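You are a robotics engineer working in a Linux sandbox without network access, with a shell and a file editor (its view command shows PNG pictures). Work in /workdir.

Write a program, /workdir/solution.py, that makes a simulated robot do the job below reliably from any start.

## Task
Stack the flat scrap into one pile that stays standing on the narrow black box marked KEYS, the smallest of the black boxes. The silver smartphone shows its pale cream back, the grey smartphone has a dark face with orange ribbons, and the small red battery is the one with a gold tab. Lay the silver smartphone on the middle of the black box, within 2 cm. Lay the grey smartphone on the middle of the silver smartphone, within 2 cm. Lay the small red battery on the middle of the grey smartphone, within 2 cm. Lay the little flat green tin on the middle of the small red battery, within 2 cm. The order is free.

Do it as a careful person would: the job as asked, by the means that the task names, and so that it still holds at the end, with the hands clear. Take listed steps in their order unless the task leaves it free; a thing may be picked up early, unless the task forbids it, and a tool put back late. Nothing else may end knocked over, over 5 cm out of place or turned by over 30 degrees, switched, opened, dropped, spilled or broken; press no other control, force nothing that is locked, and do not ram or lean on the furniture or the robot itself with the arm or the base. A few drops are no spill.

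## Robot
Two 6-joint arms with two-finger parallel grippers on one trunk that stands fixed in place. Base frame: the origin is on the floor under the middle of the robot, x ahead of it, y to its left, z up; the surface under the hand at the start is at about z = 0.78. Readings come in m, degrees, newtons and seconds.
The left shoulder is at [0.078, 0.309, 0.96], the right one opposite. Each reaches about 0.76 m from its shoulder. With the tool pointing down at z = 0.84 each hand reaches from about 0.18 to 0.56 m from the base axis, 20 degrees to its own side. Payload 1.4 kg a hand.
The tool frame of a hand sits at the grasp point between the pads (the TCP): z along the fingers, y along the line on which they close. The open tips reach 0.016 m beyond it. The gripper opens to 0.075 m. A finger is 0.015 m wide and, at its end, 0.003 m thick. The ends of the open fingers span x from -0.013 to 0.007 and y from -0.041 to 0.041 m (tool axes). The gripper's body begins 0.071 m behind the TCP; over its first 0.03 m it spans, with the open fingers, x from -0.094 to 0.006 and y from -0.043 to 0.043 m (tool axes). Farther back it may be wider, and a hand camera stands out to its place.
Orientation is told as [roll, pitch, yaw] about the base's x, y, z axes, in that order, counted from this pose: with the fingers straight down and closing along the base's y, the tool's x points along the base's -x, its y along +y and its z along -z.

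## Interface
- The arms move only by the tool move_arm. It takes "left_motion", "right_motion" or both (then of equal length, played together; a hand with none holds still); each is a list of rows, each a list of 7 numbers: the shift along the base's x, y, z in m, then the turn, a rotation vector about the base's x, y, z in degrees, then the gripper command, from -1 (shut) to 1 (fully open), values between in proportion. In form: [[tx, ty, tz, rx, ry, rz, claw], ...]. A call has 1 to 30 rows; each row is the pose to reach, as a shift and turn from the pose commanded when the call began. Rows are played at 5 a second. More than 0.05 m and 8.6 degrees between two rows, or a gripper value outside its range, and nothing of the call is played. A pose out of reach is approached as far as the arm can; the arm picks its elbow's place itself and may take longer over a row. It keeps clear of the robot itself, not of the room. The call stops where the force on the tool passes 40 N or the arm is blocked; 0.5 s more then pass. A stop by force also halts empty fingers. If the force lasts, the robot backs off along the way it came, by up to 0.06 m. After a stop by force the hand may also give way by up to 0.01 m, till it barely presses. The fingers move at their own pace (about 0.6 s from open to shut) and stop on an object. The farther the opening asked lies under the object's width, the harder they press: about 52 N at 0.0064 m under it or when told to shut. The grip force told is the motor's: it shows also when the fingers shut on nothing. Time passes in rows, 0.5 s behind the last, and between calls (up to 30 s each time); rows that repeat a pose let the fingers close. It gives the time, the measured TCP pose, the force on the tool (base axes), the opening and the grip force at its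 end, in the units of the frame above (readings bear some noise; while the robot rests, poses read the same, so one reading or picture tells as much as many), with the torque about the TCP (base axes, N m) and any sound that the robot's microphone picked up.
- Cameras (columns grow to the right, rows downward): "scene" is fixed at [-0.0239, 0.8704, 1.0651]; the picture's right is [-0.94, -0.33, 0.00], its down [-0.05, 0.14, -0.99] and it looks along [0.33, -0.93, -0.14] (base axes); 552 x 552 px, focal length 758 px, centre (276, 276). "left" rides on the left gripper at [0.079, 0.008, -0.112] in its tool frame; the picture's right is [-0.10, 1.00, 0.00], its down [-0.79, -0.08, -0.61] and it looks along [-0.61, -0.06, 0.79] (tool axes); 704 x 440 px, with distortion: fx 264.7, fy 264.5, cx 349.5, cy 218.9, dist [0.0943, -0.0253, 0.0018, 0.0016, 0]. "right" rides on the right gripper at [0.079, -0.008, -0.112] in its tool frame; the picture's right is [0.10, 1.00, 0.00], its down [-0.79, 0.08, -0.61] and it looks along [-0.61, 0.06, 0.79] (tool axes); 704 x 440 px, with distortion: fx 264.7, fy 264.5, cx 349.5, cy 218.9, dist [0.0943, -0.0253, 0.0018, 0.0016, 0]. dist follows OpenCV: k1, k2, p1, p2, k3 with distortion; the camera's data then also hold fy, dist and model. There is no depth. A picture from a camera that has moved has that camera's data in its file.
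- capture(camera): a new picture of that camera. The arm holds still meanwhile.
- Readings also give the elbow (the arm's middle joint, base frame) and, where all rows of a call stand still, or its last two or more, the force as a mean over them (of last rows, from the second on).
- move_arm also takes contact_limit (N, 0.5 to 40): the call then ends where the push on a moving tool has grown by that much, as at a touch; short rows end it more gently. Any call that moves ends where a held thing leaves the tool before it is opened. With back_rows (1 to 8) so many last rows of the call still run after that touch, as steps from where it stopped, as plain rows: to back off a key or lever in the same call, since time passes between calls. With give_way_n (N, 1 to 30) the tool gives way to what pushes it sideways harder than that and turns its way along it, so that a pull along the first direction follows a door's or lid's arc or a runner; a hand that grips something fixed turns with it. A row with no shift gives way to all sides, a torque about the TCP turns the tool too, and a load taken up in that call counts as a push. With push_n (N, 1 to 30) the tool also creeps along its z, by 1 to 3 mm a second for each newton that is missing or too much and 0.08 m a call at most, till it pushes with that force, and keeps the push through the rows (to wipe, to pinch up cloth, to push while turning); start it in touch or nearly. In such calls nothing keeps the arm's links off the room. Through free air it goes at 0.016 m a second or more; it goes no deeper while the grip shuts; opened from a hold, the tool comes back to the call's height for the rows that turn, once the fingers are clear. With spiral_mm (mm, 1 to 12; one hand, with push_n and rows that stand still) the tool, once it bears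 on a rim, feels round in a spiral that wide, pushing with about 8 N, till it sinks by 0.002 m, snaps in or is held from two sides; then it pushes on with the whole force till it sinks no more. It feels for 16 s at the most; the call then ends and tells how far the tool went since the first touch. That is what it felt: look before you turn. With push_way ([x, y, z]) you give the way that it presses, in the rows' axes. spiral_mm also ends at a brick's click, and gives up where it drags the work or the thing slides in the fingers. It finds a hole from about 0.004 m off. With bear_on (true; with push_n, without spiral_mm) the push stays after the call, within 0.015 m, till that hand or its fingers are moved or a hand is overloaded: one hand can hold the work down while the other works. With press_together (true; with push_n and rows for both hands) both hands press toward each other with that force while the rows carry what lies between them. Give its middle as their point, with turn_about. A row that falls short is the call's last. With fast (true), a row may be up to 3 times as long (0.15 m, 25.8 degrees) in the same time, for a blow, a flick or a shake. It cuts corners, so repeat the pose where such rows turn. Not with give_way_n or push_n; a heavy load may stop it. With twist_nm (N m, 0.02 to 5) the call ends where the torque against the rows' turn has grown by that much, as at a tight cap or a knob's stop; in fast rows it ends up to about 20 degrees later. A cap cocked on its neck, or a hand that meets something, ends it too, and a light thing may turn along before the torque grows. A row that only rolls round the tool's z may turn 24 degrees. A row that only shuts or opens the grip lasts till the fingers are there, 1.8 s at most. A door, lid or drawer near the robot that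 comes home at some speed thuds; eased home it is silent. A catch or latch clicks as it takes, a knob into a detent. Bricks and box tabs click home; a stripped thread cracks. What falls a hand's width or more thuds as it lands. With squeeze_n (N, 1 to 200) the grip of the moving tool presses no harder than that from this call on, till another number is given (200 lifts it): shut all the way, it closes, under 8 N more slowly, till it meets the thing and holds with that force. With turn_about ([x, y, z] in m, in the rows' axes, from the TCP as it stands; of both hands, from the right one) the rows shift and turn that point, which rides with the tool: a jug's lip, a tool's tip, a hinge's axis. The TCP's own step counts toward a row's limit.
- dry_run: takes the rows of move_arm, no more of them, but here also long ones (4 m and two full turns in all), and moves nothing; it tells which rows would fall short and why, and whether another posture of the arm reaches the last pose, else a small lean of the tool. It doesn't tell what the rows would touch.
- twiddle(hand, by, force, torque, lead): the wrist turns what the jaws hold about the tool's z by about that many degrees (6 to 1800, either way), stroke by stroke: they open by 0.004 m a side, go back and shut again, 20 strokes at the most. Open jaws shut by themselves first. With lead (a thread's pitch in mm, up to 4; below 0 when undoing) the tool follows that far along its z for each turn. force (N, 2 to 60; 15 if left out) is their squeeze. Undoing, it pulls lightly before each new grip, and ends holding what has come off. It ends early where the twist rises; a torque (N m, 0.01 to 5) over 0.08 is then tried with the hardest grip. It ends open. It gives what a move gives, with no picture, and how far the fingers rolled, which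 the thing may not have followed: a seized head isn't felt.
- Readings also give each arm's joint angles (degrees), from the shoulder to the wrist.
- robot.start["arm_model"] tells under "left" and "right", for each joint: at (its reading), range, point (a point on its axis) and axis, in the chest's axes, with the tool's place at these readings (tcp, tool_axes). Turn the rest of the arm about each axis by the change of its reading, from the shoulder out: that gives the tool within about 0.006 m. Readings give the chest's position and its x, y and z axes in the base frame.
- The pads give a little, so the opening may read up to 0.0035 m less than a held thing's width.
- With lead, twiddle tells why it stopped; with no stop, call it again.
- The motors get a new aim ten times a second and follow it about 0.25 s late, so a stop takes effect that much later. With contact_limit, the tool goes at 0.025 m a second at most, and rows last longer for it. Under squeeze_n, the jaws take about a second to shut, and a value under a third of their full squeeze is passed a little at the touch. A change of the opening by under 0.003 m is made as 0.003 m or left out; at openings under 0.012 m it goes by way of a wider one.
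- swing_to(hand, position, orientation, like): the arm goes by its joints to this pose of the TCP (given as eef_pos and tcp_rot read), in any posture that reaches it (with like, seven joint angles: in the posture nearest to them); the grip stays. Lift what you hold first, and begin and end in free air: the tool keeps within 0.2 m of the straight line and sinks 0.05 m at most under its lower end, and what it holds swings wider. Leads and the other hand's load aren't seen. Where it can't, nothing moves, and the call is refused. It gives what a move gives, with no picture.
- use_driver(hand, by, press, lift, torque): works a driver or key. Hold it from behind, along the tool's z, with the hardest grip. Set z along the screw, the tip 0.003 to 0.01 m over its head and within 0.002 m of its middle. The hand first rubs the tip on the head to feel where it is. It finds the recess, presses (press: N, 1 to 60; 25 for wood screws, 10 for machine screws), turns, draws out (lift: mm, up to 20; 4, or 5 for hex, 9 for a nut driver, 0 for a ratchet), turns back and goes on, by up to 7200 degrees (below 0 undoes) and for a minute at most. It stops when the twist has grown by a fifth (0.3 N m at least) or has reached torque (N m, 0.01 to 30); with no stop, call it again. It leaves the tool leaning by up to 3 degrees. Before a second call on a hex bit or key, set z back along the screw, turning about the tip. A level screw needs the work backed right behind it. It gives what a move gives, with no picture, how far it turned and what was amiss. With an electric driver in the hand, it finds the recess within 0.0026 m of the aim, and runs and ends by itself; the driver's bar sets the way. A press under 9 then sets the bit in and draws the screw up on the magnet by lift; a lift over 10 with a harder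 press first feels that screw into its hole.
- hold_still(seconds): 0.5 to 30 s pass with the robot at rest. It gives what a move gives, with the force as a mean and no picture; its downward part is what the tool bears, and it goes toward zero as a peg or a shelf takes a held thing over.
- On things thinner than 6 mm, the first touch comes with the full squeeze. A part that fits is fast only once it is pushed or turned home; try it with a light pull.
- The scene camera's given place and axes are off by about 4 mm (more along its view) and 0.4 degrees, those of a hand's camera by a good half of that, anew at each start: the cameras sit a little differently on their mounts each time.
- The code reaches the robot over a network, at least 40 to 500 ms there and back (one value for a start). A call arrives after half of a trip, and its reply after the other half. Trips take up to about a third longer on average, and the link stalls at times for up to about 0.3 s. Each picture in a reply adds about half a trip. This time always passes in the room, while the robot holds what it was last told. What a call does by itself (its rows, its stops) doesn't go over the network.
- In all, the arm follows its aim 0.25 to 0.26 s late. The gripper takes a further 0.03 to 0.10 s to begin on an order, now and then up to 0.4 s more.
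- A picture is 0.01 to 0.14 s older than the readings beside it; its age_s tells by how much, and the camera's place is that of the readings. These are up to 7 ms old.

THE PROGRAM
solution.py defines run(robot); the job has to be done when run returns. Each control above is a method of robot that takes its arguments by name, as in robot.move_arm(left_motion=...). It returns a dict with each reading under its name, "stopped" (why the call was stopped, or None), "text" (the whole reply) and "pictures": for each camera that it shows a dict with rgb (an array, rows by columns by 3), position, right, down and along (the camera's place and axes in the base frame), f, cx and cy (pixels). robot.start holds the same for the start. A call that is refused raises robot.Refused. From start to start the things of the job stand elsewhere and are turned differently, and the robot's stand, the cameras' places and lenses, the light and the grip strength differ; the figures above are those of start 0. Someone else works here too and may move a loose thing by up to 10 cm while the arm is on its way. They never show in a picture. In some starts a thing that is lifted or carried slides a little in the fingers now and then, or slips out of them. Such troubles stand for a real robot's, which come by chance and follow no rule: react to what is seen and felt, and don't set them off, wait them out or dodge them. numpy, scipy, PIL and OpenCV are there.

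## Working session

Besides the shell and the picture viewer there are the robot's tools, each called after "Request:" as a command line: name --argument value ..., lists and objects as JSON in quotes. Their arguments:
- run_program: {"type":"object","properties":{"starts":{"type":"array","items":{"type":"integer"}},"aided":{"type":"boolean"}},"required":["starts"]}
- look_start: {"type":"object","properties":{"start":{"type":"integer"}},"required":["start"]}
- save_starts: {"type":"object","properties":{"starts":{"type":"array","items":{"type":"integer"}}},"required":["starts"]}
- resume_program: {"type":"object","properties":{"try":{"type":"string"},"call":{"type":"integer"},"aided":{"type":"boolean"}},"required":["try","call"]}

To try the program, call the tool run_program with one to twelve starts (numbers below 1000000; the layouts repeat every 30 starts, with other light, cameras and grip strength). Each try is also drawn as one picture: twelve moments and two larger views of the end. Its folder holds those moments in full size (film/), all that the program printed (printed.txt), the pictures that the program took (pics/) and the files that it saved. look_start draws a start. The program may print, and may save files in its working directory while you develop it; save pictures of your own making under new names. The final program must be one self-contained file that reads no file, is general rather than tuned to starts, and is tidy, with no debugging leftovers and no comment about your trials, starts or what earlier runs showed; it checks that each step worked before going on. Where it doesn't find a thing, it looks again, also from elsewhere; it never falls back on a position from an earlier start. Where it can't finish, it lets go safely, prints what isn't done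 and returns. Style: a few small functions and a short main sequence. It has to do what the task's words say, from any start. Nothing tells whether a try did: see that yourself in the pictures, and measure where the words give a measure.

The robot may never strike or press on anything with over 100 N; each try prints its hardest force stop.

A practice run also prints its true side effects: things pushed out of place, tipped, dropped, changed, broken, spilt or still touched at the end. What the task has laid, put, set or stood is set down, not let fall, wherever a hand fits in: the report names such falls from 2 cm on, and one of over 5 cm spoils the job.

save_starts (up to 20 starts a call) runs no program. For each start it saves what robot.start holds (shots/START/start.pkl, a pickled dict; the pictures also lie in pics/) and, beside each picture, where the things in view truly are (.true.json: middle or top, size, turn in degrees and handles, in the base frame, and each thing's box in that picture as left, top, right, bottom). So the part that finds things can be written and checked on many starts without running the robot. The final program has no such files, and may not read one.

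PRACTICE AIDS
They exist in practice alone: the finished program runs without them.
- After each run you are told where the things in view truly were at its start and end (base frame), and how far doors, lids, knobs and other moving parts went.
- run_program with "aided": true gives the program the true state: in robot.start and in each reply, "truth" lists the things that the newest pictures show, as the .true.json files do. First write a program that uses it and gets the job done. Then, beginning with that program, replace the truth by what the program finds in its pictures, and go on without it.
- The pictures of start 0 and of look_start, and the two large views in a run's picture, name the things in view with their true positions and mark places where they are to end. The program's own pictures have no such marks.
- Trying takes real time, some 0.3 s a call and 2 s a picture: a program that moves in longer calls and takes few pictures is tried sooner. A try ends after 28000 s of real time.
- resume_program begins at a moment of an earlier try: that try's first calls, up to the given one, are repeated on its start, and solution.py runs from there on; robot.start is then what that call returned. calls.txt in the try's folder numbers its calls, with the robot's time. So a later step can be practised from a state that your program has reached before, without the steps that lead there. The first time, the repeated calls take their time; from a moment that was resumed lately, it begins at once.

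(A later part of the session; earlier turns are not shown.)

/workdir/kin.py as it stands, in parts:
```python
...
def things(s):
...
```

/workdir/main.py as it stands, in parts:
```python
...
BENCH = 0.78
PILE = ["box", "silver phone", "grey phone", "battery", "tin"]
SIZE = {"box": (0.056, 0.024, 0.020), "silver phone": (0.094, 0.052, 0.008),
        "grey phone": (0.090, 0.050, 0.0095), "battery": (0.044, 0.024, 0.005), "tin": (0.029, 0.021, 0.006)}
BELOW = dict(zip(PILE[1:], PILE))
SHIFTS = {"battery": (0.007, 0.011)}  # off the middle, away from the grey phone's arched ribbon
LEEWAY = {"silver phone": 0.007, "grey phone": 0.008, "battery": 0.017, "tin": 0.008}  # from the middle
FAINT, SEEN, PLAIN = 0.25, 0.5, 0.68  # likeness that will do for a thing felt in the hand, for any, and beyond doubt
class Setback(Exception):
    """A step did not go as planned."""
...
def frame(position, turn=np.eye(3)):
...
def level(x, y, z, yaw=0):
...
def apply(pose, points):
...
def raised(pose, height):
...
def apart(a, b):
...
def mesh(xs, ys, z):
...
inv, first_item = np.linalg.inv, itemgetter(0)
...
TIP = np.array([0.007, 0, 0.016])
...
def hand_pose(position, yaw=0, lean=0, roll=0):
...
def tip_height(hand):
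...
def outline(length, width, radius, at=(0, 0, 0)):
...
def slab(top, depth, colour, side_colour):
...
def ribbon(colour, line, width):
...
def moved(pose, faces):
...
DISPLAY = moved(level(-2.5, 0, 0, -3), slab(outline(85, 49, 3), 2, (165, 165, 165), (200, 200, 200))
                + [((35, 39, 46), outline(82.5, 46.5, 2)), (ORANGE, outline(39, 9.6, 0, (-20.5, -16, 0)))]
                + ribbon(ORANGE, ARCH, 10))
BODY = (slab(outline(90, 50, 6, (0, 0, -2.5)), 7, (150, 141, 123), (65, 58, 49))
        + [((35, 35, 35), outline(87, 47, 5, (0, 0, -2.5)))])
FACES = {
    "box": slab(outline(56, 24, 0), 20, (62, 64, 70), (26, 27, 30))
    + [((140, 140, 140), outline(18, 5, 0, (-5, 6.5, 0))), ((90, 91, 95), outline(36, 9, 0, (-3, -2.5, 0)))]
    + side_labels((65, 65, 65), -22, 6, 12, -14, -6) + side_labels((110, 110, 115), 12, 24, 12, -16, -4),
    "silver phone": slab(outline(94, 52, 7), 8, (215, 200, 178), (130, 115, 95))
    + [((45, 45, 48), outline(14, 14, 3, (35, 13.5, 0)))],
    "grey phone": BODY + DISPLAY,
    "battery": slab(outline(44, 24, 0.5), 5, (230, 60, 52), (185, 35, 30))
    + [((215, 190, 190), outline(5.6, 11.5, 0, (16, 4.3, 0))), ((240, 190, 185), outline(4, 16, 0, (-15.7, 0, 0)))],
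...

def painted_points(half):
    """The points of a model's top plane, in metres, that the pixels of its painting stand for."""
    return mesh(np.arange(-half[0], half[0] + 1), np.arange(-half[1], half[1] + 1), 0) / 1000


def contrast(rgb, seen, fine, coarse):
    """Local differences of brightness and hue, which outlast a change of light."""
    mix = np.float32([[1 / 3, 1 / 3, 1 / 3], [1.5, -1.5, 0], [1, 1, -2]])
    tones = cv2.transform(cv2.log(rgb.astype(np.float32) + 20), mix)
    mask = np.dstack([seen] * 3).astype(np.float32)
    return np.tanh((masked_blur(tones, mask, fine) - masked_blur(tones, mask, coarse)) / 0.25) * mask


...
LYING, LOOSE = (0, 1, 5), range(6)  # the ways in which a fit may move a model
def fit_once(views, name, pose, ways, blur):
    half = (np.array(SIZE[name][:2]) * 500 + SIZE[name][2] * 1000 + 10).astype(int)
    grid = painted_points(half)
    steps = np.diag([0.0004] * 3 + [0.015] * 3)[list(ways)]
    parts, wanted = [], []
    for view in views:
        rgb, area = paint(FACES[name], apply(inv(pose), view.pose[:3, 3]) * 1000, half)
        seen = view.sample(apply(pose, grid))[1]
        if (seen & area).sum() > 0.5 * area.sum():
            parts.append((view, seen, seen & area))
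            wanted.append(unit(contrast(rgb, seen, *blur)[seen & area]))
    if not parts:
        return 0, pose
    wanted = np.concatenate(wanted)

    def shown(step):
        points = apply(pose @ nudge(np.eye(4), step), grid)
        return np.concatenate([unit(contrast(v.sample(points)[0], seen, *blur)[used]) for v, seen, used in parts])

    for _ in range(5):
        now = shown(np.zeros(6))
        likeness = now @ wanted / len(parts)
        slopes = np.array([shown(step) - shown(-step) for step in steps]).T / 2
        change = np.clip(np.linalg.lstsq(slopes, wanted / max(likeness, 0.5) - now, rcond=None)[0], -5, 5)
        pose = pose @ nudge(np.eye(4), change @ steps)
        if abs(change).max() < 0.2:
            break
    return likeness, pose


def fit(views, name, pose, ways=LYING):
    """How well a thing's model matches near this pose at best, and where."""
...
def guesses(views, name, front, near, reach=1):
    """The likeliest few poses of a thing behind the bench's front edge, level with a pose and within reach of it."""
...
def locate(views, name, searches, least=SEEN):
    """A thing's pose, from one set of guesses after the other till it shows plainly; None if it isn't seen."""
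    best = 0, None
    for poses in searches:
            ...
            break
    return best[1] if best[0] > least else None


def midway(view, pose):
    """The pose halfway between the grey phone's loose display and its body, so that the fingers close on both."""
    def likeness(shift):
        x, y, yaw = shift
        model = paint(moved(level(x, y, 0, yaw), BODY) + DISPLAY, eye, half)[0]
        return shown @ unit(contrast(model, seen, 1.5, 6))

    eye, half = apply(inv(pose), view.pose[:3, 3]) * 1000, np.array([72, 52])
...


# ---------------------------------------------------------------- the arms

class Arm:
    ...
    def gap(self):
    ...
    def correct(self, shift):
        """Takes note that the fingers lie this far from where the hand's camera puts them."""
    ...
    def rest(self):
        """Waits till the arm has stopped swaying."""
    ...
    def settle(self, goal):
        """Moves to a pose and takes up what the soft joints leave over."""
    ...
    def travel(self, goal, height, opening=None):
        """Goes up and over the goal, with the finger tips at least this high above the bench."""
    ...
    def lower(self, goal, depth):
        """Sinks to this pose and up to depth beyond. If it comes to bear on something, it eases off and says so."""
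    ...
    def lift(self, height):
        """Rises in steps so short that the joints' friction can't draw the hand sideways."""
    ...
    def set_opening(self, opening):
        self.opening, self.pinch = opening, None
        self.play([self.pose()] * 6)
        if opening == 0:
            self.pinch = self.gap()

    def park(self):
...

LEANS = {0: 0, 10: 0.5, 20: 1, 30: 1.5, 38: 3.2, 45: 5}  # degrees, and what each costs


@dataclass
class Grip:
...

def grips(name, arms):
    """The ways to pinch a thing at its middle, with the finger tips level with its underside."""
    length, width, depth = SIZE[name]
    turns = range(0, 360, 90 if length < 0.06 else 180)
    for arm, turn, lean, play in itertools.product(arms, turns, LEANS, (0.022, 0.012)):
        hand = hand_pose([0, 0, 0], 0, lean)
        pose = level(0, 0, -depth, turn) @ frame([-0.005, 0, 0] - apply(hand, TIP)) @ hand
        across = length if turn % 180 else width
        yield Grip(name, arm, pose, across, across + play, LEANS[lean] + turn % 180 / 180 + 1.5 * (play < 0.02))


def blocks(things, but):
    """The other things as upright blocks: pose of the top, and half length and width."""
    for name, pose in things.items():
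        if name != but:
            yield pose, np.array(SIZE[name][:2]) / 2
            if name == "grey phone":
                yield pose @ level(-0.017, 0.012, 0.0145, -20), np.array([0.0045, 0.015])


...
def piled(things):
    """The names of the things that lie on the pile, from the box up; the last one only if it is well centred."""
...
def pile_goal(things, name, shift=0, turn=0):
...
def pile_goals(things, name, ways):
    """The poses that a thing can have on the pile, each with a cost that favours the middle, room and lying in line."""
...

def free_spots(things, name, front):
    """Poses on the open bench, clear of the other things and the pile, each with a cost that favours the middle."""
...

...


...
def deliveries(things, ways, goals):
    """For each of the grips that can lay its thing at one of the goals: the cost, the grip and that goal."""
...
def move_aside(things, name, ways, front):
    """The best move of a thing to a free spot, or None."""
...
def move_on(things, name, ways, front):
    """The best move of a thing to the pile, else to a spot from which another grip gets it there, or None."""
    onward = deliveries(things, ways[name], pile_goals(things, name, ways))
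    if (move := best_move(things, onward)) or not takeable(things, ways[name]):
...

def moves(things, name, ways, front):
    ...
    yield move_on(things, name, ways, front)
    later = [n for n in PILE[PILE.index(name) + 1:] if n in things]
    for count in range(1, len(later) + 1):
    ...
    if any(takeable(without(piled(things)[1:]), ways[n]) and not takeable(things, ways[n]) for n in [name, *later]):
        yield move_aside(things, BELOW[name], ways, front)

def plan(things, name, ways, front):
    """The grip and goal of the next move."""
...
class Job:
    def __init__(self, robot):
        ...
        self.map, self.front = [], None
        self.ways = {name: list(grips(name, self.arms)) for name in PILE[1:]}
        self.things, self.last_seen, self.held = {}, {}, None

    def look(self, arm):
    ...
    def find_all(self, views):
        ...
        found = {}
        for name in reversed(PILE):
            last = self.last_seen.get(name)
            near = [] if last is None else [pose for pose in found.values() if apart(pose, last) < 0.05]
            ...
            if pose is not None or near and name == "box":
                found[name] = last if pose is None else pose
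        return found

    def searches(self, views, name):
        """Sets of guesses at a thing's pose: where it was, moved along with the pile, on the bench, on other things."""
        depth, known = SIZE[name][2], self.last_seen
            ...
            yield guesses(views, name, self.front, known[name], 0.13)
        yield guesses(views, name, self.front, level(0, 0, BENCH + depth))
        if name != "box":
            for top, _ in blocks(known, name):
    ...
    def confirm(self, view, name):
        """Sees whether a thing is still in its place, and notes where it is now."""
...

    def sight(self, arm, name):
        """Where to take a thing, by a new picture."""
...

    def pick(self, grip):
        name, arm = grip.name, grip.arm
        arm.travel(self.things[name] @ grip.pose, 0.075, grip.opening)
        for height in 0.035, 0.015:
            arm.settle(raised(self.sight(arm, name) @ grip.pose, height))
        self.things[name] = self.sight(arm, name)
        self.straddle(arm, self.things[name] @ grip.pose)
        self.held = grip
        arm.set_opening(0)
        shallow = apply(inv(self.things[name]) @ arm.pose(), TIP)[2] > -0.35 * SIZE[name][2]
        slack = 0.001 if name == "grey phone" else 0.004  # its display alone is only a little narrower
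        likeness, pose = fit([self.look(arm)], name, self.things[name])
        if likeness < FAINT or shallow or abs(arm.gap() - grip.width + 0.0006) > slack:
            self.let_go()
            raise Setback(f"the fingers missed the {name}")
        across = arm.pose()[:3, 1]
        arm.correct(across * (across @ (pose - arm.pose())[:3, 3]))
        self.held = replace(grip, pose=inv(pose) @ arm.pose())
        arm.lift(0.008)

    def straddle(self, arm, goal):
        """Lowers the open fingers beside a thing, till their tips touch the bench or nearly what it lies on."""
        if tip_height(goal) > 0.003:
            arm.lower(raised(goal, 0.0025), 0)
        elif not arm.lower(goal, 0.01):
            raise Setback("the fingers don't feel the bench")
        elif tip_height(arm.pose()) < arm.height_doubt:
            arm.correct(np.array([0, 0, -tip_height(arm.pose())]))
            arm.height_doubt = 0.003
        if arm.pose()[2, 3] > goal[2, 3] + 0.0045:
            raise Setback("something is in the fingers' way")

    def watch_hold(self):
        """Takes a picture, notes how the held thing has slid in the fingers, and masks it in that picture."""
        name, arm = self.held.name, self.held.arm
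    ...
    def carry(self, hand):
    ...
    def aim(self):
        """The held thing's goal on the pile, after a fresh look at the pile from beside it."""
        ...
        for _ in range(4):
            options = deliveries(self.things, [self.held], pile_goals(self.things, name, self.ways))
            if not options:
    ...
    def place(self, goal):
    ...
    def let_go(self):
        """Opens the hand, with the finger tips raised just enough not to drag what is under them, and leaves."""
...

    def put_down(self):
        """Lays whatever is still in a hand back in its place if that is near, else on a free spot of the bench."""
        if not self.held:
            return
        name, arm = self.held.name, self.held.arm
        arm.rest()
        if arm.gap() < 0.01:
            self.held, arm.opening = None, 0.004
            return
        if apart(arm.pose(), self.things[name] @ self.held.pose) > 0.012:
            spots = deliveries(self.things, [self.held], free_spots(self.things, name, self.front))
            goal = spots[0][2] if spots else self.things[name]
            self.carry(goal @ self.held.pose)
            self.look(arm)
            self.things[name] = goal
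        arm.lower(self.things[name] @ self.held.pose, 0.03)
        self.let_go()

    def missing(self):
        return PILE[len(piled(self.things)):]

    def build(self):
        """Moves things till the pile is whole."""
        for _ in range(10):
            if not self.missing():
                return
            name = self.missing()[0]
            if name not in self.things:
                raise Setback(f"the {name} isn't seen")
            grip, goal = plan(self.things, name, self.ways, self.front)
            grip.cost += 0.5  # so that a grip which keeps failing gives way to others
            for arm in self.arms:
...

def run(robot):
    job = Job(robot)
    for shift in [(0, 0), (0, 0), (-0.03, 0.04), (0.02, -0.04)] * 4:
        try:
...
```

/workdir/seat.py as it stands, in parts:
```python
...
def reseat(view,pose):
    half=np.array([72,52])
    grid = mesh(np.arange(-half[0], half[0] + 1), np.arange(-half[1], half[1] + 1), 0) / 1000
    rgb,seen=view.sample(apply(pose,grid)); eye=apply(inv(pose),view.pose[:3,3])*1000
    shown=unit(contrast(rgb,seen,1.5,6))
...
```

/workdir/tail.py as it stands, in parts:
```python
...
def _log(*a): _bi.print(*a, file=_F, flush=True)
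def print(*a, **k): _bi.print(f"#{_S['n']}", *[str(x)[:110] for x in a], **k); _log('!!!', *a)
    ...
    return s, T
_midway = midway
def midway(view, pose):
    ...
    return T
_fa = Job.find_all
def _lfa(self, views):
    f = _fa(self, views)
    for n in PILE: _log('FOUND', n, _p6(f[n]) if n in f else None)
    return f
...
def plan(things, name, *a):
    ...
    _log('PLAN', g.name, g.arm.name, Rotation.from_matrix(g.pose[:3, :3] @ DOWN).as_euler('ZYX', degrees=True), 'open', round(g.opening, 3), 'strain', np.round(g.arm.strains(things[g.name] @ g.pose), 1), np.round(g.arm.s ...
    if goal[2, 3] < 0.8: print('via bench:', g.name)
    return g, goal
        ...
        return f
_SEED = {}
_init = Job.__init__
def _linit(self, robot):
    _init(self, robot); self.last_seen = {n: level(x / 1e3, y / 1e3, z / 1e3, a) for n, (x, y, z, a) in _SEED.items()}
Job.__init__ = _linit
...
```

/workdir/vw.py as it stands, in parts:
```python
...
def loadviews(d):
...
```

View /workdir/viz/s67.png

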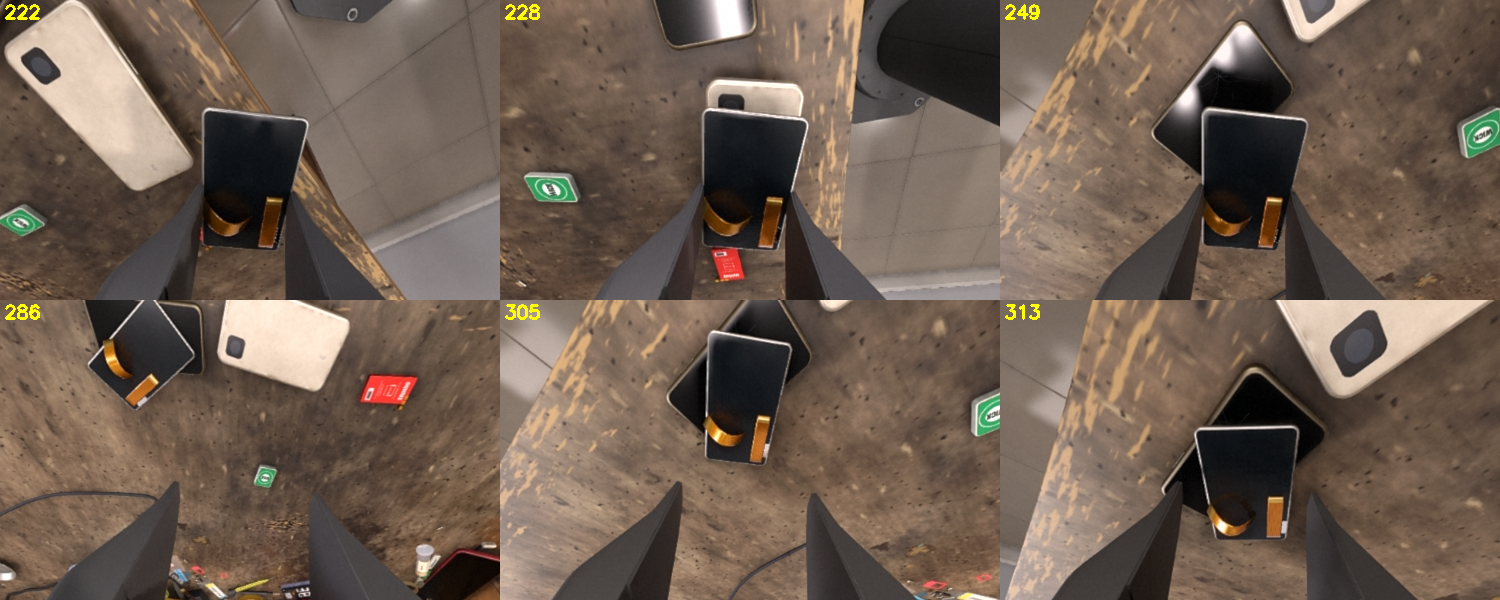

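```bash
cd /workdir && export OMP_NUM_THREADS=1 OPENBLAS_NUM_THREADS=1 && cat > bodytest.py <<'E'
import sys,numpy as np,main as M,vw
from main import *
np.set_printoptions(precision=1,suppress=True,linewidth=200)
M.SIZE['body']=(0.09,0.05,0.007); M.SIZE['display']=(0.085,0.049,0.0025)
if 'body' not in M.FACES: M.FACES['body']=moved(level(0,0,2.5),M.BODY); M.FACES['display']=M.DISPLAY
def p6(T): return np.r_[T[:3,3]*1e3,Rotation.from_matrix(T[:3,:3]).as_euler('ZYX',degrees=True)]
def top(views,name,front,z,k=2):
    r=sorted((fit(views,name,p) for p in guesses(views,name,front,level(0,0,z))),key=first_item,reverse=True)
    out=[r[0]]+[x for x in r if apart(x[1],r[0][1])>0.01][:k-1]
    l=fit(views,name,r[0][1],LOOSE)
    return ' | '.join(f'{s:.2f} {p6(T)}' for s,T in out+[l])
for run,front,sets in (('020_start67',0.34,[[228],[249],[283,286,289,294,297,300]]),('018_start93',0.236,[[241],[249],[267],[299,302,305,310,313,316],[352,355,358,363,366,369],[465,468,471,476,479,482],[487]]),('022_start132',0.269,[[125,128,131,136,139,142],[147],[157]]),('022_start148',0.33,[[3,6,9,14,17,20]])):
    V={v.n:v for v in vw.loadviews('runs/'+run)}
    for ns in sets:
        if run=='022_start148': ns=sorted(V)[:6]
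        views=[V[n] for n in ns]
        print(run,ns)
        print('  body',top(views,'body',front,0.787))
        if len(ns)>1 or run=='022_start132':
            print('  disp hi',top(views,'display',front,0.7895,1)); print('  disp lo',top(views,'display',front,0.7825,1))
E
python bodytest.py
```

```text
020_start67 [228]
  body 0.44 [425.6 -66.8 787.  -12.5   0.    0. ] | 0.41 [ 428.7  -47.   787.  -101.9    0.     0. ] | 0.41 [425.2 -68.2 784.2 -11.2   4.6 -12.7]
020_start67 [249]
  body 0.39 [ 494.2 -249.2  787.    40.3    0.     0. ] | 0.38 [ 459.3 -181.5  787.    43.3    0.     0. ] | 0.37 [ 498.7 -252.2  780.9   41.3   -0.7   -5.3]
020_start67 [283, 286, 289, 294, 297, 300]
  body 0.31 [ 431.2 -174.3  787.   -88.8    0.     0. ] | 0.29 [ 595.7 -236.7  787.   -88.2    0.     0. ] | 0.32 [ 431.6 -174.1  788.5  -88.4   -0.1    6.4]
  disp hi 0.64 [ 446.9 -182.1  789.5  134.5    0.     0. ] | 0.64 [ 446.6 -181.7  790.3  134.5    0.5   -0.6]
  disp lo 0.33 [ 451.5 -186.4  782.5  133.4    0.     0. ] | 0.64 [ 446.6 -181.7  790.3  134.5    0.5   -0.5]
018_start93 [241]
  body 0.40 [ 343.3 -136.1  787.    91.3    0.     0. ] | 0.37 [ 346.1 -156.1  787.     0.2    0.     0. ] | 0.42 [ 343.6 -133.7  783.    92.2   -4.1   18. ]
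018_start93 [249]
  body 0.39 [ 260.7 -136.8  787.    89.6    0.     0. ] | 0.34 [ 260.3 -163.9  787.   -90.4    0.     0. ] | 0.39 [ 260.6 -133.6  784.9   90.4    1.7    2.1]
018_start93 [267]
  body 0.47 [ 318.1   -4.3  787.  -137.7    0.     0. ] | 0.42 [316.9 -32.8 787.  132.7   0.    0. ] | 0.47 [ 316.1   -1.8  785.9 -139.2   -4.5  -17.3]
018_start93 [299, 302, 305, 310, 313, 316]
  body 0.64 [322.1 -87.7 787.  -47.2   0.    0. ] | 0.42 [ 335.5 -102.3  787.   -47.4    0.     0. ] | 0.65 [322.2 -87.7 786.8 -47.1   0.9  -0.1]
  disp hi 0.50 [304.6   2.  789.5 134.3   0.    0. ] | 0.67 [304.9   1.5 787.1 134.9  -1.1   8.7]
  disp lo 0.39 [305.4   0.5 782.5 136.2   0.    0. ] | 0.67 [304.8   1.5 787.1 134.9  -1.1   8.7]
018_start93 [352, 355, 358, 363, 366, 369]
  body 0.61 [322.2 -87.8 787.  132.8   0.    0. ] | 0.40 [ 336.2 -103.1  787.   132.4    0.     0. ] | 0.63 [322.5 -88.  786.1 132.7  -1.3   1.3]
  disp hi 0.59 [301.   -2.9 789.5 138.8   0.    0. ] | 0.74 [301.4  -3.3 787.3 139.4  -1.   10.1]
  disp lo 0.55 [301.9  -3.9 782.5 139.9   0.    0. ] | 0.74 [301.4  -3.3 787.3 139.4  -1.   10. ]
018_start93 [465, 468, 471, 476, 479, 482]
  body 0.70 [322.2 -87.6 787.  132.5   0.    0. ] | 0.43 [ 335.  -101.6  787.   -47.4    0.     0. ] | 0.73 [322.3 -87.7 786.5 132.6  -1.2   0.6]
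  disp hi 0.40 [298.7  -1.8 789.5   1.1   0.    0. ] | 0.77 [300.   -1.8 783.2   1.3   0.9   0.7]
  disp lo 0.75 [300.3  -1.8 782.5   1.3   0.    0. ] | 0.77 [300.   -1.8 783.2   1.3   0.9   0.7]
018_start93 [487]
  body 0.73 [322.2 -87.7 787.  -47.5   0.    0. ] | 0.42 [313.9 -78.7 787.  132.6   0.    0. ] | 0.78 [324.6 -89.2 782.6 -47.5  -0.7  -0. ]
022_start132 [125, 128, 131, 136, 139, 142]
  body 0.27 [ 426.3 -228.7  787.   149.3    0.     0. ] | 0.21 [ 443.2 -240.2  787.    68.2    0.     0. ] | 0.28 [ 425.8 -228.5  788.2  149.2    0.9    4. ]
  disp hi 0.43 [ 416.5 -256.1  789.5  -20.5    0.     0. ] | 0.75 [ 417.4 -254.6  789.6  -14.9   -2.8   11.2]
  disp lo 0.40 [ 420.5 -257.7  782.5  -17.5    0.     0. ] | 0.73 [ 417.7 -254.8  789.4  -15.    -2.9   11.3]
022_start132 [147]
  body 0.33 [ 562.2 -299.1  787.    87.7    0.     0. ] | 0.28 [ 428.2 -277.8  787.    70.9    0.     0. ] | 0.34 [ 562.4 -298.7  784.2   77.5    8.1    6.3]
  disp hi 0.73 [ 417.8 -254.5  789.5  -14.4    0.     0. ] | 0.78 [ 418.9 -254.6  786.6  -14.1   -2.5   12.5]
  disp lo 0.67 [ 420.7 -254.6  782.5  -14.4    0.     0. ] | 0.78 [ 418.9 -254.6  786.6  -14.2   -2.5   12.3]
022_start132 [157]
  body 0.32 [ 443.6 -241.3  787.  -110.9    0.     0. ] | 0.28 [ 419.4 -246.7  787.   151.9    0.     0. ] | 0.37 [ 446.9 -241.1  783.1 -106.9    7.5   -4.1]
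  disp hi 0.72 [ 417.6 -254.5  789.5  -14.6    0.     0. ] | 0.82 [ 418.2 -254.5  788.4  -14.4   -2.9   12.4]
  disp lo 0.60 [ 421.  -254.8  782.5  -15.3    0.     0. ] | 0.82 [ 418.2 -254.5  788.4  -14.4   -2.9   12.3]
022_start148 [3, 6, 9, 14, 17, 20]
  body 0.30 [ 584.7 -243.4  787.    90.6    0.     0. ] | 0.23 [ 423.7 -212.5  787.    90.2    0.     0. ] | 0.31 [ 587.4 -243.5  784.1   94.9   -4.6   -0.6]
  disp hi 0.76 [ 423.1 -173.7  789.5  -89.6    0.     0. ] | 0.78 [ 422.6 -173.1  790.7  -89.9   -0.6    1.3]
  disp lo 0.42 [ 426.9 -179.9  782.5  -87.8    0.     0. ] | 0.78 [ 422.7 -173.1  790.6  -89.8   -0.5    1.3]
```

```bash
cd /workdir && export OMP_NUM_THREADS=1 OPENBLAS_NUM_THREADS=1 && python - <<'E'
s=open('main.py').read()
def rep(a,b):
    global s
    assert s.count(a)==1,(s.count(a),a)
    s=s.replace(a,b)
def between(a,b,new):
    global s
    i=s.index(a); j=s.index(b,i); s=s[:i]+new+s[j:]
between('SIZE = {"box"','SHIFTS =','''IN_PARTS = ["box", "silver phone", "phone body", "display", "battery", "tin"]  # the grey phone's display lies loose
SIZE = {"box": (0.056, 0.024, 0.020), "silver phone": (0.094, 0.052, 0.008),
        "grey phone": (0.090, 0.050, 0.0095), "phone body": (0.090, 0.050, 0.007), "display": (0.085, 0.049, 0.0025),
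        "battery": (0.044, 0.024, 0.005), "tin": (0.029, 0.021, 0.006)}
BELOW = dict(zip(PILE[1:], PILE)) | {"display": "phone body"}
''')
between('BODY = (slab','FACES = {','''BODY = slab(outline(90, 50, 6), 7, (150, 141, 123), (65, 58, 49)) + [((35, 35, 35), outline(87, 47, 5))]
''')
rep('''    "grey phone": BODY + DISPLAY,
''','''    "grey phone": moved(level(0, 0, -2.5), BODY) + DISPLAY,
    "phone body": BODY,
    "display": DISPLAY,
''')
between('def painted_points','def contrast','')
rep('''    grid = painted_points(half)
''','''    grid = mesh(np.arange(-half[0], half[0] + 1), np.arange(-half[1], half[1] + 1), 0) / 1000
''')
between('def midway','# ---------------------------------------------------------------- the arms','')
rep('''        self.opening, self.pinch = opening, None
        self.play([self.pose()] * 6)
        if opening == 0:
            self.pinch = self.gap()
''','''        self.opening, self.pinch = opening, None
        self.play([self.pose()] * 6)
''')
rep('''LEANS = {0: 0, 10: 0.5, 20: 1, 30: 1.5, 38: 3.2, 45: 5}  # degrees, and what each costs
''','''LEANS = {0: 0, 10: 0.5, 20: 1, 30: 1.5, 38: 3.2, 45: 5}  # degrees, and what each costs
RIBBON, RIBBON_WIDTH = level(-0.017, 0.012, 0.0145, -20), 0.009  # the crown of the arch on the display
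''')
between('def grips(name, arms):','def blocks(','''def grips(name, arms):
    """The ways to pinch a thing at its middle, the finger tips level with its underside; the display by its ribbon."""
    length, width, depth = SIZE[name]
    spot, turns = level(0, 0, -depth), range(0, 360, 90 if length < 0.06 else 180)
    if name == "display":
        spot, width = RIBBON @ level(0, 0, -0.0095, 90), RIBBON_WIDTH
    for arm, turn, lean, play in itertools.product(arms, turns, LEANS, (0.022, 0.012)):
        hand = hand_pose([0, 0, 0], 0, lean)
        pose = spot @ level(0, 0, 0, turn) @ frame([-0.005, 0, 0] - apply(hand, TIP)) @ hand
        across = length if turn % 180 else width
        yield Grip(name, arm, pose, across, across + play, LEANS[lean] + turn % 180 / 180 + 1.5 * (play < 0.02))


''')
rep('''            if name == "grey phone":
                yield pose @ level(-0.017, 0.012, 0.0145, -20), np.array([0.0045, 0.015])
''','''            if name in ("grey phone", "display"):
                yield pose @ RIBBON, np.array([RIBBON_WIDTH / 2, 0.015])
''')
rep('''def free_spots(things, name, front):''','''def stacking_goals(things, name, ways):
    """Where a thing belongs, with costs: on the pile, or for the display on the phone's body, the same way round."""
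    if name != "display":
        return pile_goals(things, name, ways)
    return [(0, pile_goal(things, name, 0, 180 * (things[name][:3, 0] @ things[BELOW[name]][:3, 0] < 0)))]


def free_spots(things, name, front):''')
rep("onward = deliveries(things, ways[name], pile_goals(things, name, ways))","onward = deliveries(things, ways[name], stacking_goals(things, name, ways))")
rep("[self.held], pile_goals(self.things, name, self.ways))","[self.held], stacking_goals(self.things, name, self.ways))")
rep("later = [n for n in PILE[PILE.index(name) + 1:] if n in things]","later = [n for n in PILE[len(piled(things)) + 1:] if n in things]")
rep("yield move_aside(things, BELOW[name], ways, front)","yield move_aside(things, piled(things)[-1], ways, front)")
rep('''        self.ways = {name: list(grips(name, self.arms)) for name in PILE[1:]}
        self.things, self.last_seen, self.held = {}, {}, None
''','''        self.ways = {name: list(grips(name, self.arms)) for name in BELOW}
        self.things, self.last_seen, self.held = {}, {}, None
        self.shaken = False  # whether the display may have slid on the grey phone
''')
rep("        for name in reversed(PILE):\n","        for name in reversed(IN_PARTS if self.shaken else PILE):\n")
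rep('''                found[name] = last if pose is None else pose
        return found
''','''                found[name] = last if pose is None else pose
        if "display" in found:
            found.setdefault("phone body", body_under(found["display"]))
        return found
''')
rep('''    return best[1] if best[0] > least else None

''','''    return best[1] if best[0] > least else None


def body_under(display):
    """A guess at the pose of the grey phone's body, where the display hides it."""
    x, y, z = display[:3, 3]
    top = max(z - SIZE["display"][2], BENCH + SIZE["phone body"][2])
    return level(x, y, top, np.degrees(np.arctan2(display[1, 0], display[0, 0])))

''')
rep('''        yield guesses(views, name, self.front, level(0, 0, BENCH + depth))
''','''        if name == "display":
            yield guesses(views, name, self.front, level(0, 0, BENCH + SIZE["grey phone"][2]))
        yield guesses(views, name, self.front, level(0, 0, BENCH + depth))
''')
between('    def sight(self','    def watch_hold','''    def pick(self, grip):
        name, arm = grip.name, grip.arm
        arm.travel(self.things[name] @ grip.pose, 0.075, grip.opening)
        for height in 0.035, 0.015, None:
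            if not self.confirm(self.look(arm), name):
                raise Setback(f"the {name} has moved")
            if height:
                arm.settle(raised(self.things[name] @ grip.pose, height))
        self.held = grip
        self.straddle(grip)
        arm.set_opening(0)
        slack = 0.001 if name == "grey phone" else 0.004  # its display alone is only a little narrower
        likeness, pose = fit([self.look(arm)], name, self.things[name])
        if likeness < FAINT or abs(arm.gap() - grip.width + 0.0006) > slack:
            raise Setback(f"the fingers missed the {name}")
        across = arm.pose()[:3, 1]
        arm.correct(across * (across @ (pose @ grip.pose - arm.pose())[:3, 3]))
        self.held, arm.pinch = replace(grip, pose=inv(pose) @ arm.pose()), arm.gap()
        arm.lift(0.008)

    def straddle(self, grip):
        """Lowers the open fingers beside a thing, till their tips touch the bench or nearly what it lies on."""
        arm, goal = grip.arm, self.things[grip.name] @ grip.pose
        if tip_height(goal) > 0.003:
            arm.lower(raised(goal, 0.0025), 0)
        elif not arm.lower(goal, 0.01):
            raise Setback("the fingers don't feel the bench")
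        elif tip_height(arm.pose()) < arm.height_doubt:
            arm.correct(np.array([0, 0, -tip_height(arm.pose())]))
            arm.height_doubt = 0.003
        if arm.pose()[2, 3] - goal[2, 3] > np.clip(0.65 * SIZE[grip.name][2], 0.003, 0.0045):
            raise Setback("something is in the fingers' way")

''')
between('    def put_down(self):','    def missing','''    def put_down(self):
        """Lays whatever is still in a hand back in its place if that is near, else on a free spot of the bench."""
        if not self.held:
            return
        name, arm = self.held.name, self.held.arm
        self.shaken |= name == "grey phone" and not arm.pinch
        arm.rest()
        if arm.opening == 0 and arm.gap() > 0.004:
            if apart(arm.pose(), self.things[name] @ self.held.pose) > 0.012:
                spots = deliveries(self.things, [self.held], free_spots(self.things, name, self.front))
                goal = spots[0][2] if spots else self.things[name]
                self.carry(goal @ self.held.pose)
                self.look(arm)
                self.things[name] = goal
            arm.lower(self.things[name] @ self.held.pose, 0.03)
        self.let_go()

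    def transfer(self, grip, goal):
        """Moves a thing to a spot on the bench, or onto the thing that it belongs on."""
        stacking = goal[2, 3] - SIZE[grip.name][2] > BENCH + 0.003
        grip.cost += 0.5  # so that a grip which keeps failing gives way to others
        for arm in self.arms:
            if arm is not grip.arm:
                arm.park()
        self.pick(grip)
        self.place(self.aim() if stacking else goal)
        if stacking and grip.name == "display":
            del self.things["phone body"]
            self.things["grey phone"], self.shaken = self.things.pop("display"), False

''')
between('''            name = self.missing()[0]
''','''

def run(robot):''','''            name = "display" if self.shaken else self.missing()[0]
            if name not in self.things:
                raise Setback(f"the {name} isn't seen")
            self.transfer(*plan(self.things, name, self.ways, self.front))
''')
open('main.py','w').write(s)
t=open('tail.py').read()
i=t.index('_midway = midway'); j=t.index('_fa = Job.find_all')
t=t[:i]+t[j:]
t=t.replace("for n in PILE: _log('FOUND'","for n in IN_PARTS if self.shaken else PILE: _log('FOUND'")
t=t.replace("if goal[2, 3] < 0.8: print('via bench:', g.name)","if goal[2, 3] < 0.8: print('via bench:' if goal[2, 3] - SIZE[g.name][2] < 0.783 else 'refit', g.name)")
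t=t.replace("for n, (x, y, z, a) in _SEED.items()}","for n, (x, y, z, a) in _SEED.items()}; self.shaken = _SHAKEN").replace("_SEED = {}\n","_SEED = {}\n_SHAKEN = False\n")
open('tail.py','w').write(t)
E
awk 'length>120' main.py; python plantest.py 0 30 > plan_new2.txt; diff <(sed 's/ [0-9]*s$//' plan_new.txt) <(sed 's/ [0-9]*s$//' plan_new2.txt) && echo same
cat main.py tail.py | sed "s/^_SEED = {}/_SEED = {'box': (442.6,-155.5,800,-163.4), 'silver phone': (445.9,-153.1,808,-165.9)}/; s/^_SHAKEN = False/_SHAKEN = True/" > solution.py; python -c "import solution"; sed -n 118,124p runs/022_start132/calls.txt
```

```text
same
118 171.2 s move_arm
119 174.9 s move_arm
120 175.9 s hold_still
121 177.5 s move_arm
122 178.5 s move_arm
123 182.1 s move_arm
124 183.1 s hold_still
```

Request:
resume_program --try "022_start132" --call 122

```text
start 132: the program ran to its end; ended at 1288 s after 417 calls; force stops 0; side effects: stack display was pushed out of place; picture: runs/023_start132/film.png
truly, at the start (base frame, m): old smartphone middle [0.413, 0.11, 0.784], turned -90.0 degrees; spares box middle [0.449, -0.151, 0.79], turned -162.0 degrees; old smartphone middle [0.37, -0.22, 0.783], turned -90.0 degrees; small scrap battery middle [0.53, -0.02, 0.782], turned -90.0 degrees; solder wick tin middle [0.536, -0.205, 0.783], turned 155.0 degrees; phone display middle [0.37, -0.218, 0.795], turned -93.0 degrees; masking tape roll middle [0.668, 0.299, 0.928], turned 0.0 degrees; iron cord middle [0.602, -0.352, 0.786]; card reader middle [0.651, 0.268, 0.784], turned -178.0 degrees; earphone bud middle [0.646, 0.172, 1.078], turned -91.0 degrees
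truly, at the end (base frame, m): old smartphone middle [0.452, -0.149, 0.804], turned -166.0 degrees; spares box middle [0.45, -0.151, 0.79], turned -163.0 degrees; old smartphone middle [0.432, -0.224, 0.783], turned -31.0 degrees; small scrap battery middle [0.53, -0.02, 0.782], turned -90.0 degrees; solder wick tin middle [0.536, -0.205, 0.783], turned 155.0 degrees; iron cord middle [0.602, -0.352, 0.786]; masking tape roll middle [0.668, 0.299, 0.928], turned 0.0 degrees; soldering iron middle [0.615, -0.624, 0.811], turned 0.0 degrees; card reader middle [0.651, 0.268, 0.784], turned -178.0 degrees; iron rest middle [0.615, -0.615, 0.8], turned -90.0 degrees; earphone bud middle [0.646, 0.172, 1.078], turned -91.0 degrees
truly, parts that move: station heat knob turns from -120 (shut) to 120 (open) degrees: -120 at the start, -120 to -120 on the way, -120 at the end; station power switch turns from -10 (shut) to 10 (open) degrees: -10 at the start, -10 to -10 on the way, -10 at the end
#22 refit display
#52 Setback: the phone body isn't where the display can be laid on it.
#107 Setback: no way to move the display.
#129 Setback: no way to move the display.
#151 Setback: no way to move the display.
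#173 Setback: no way to move the display.
#195 Setback: no way to move the display.
#217 Setback: no way to move the display.
#239 Setback: no way to move the display.
#261 Setback: no way to move the display.
#283 Setback: no way to move the display.
#305 Setback: no way to move the display.
#327 Setback: no way to move the display.
#349 Setback: no way to move the display.
#371 Setback: no way to move the display.
#393 Setback: no way to move the display.
#415 Setback: no way to move the display.
#415
  Not done: the pile is unchecked or lacks these things:
  grey phone
  battery
  tin
```

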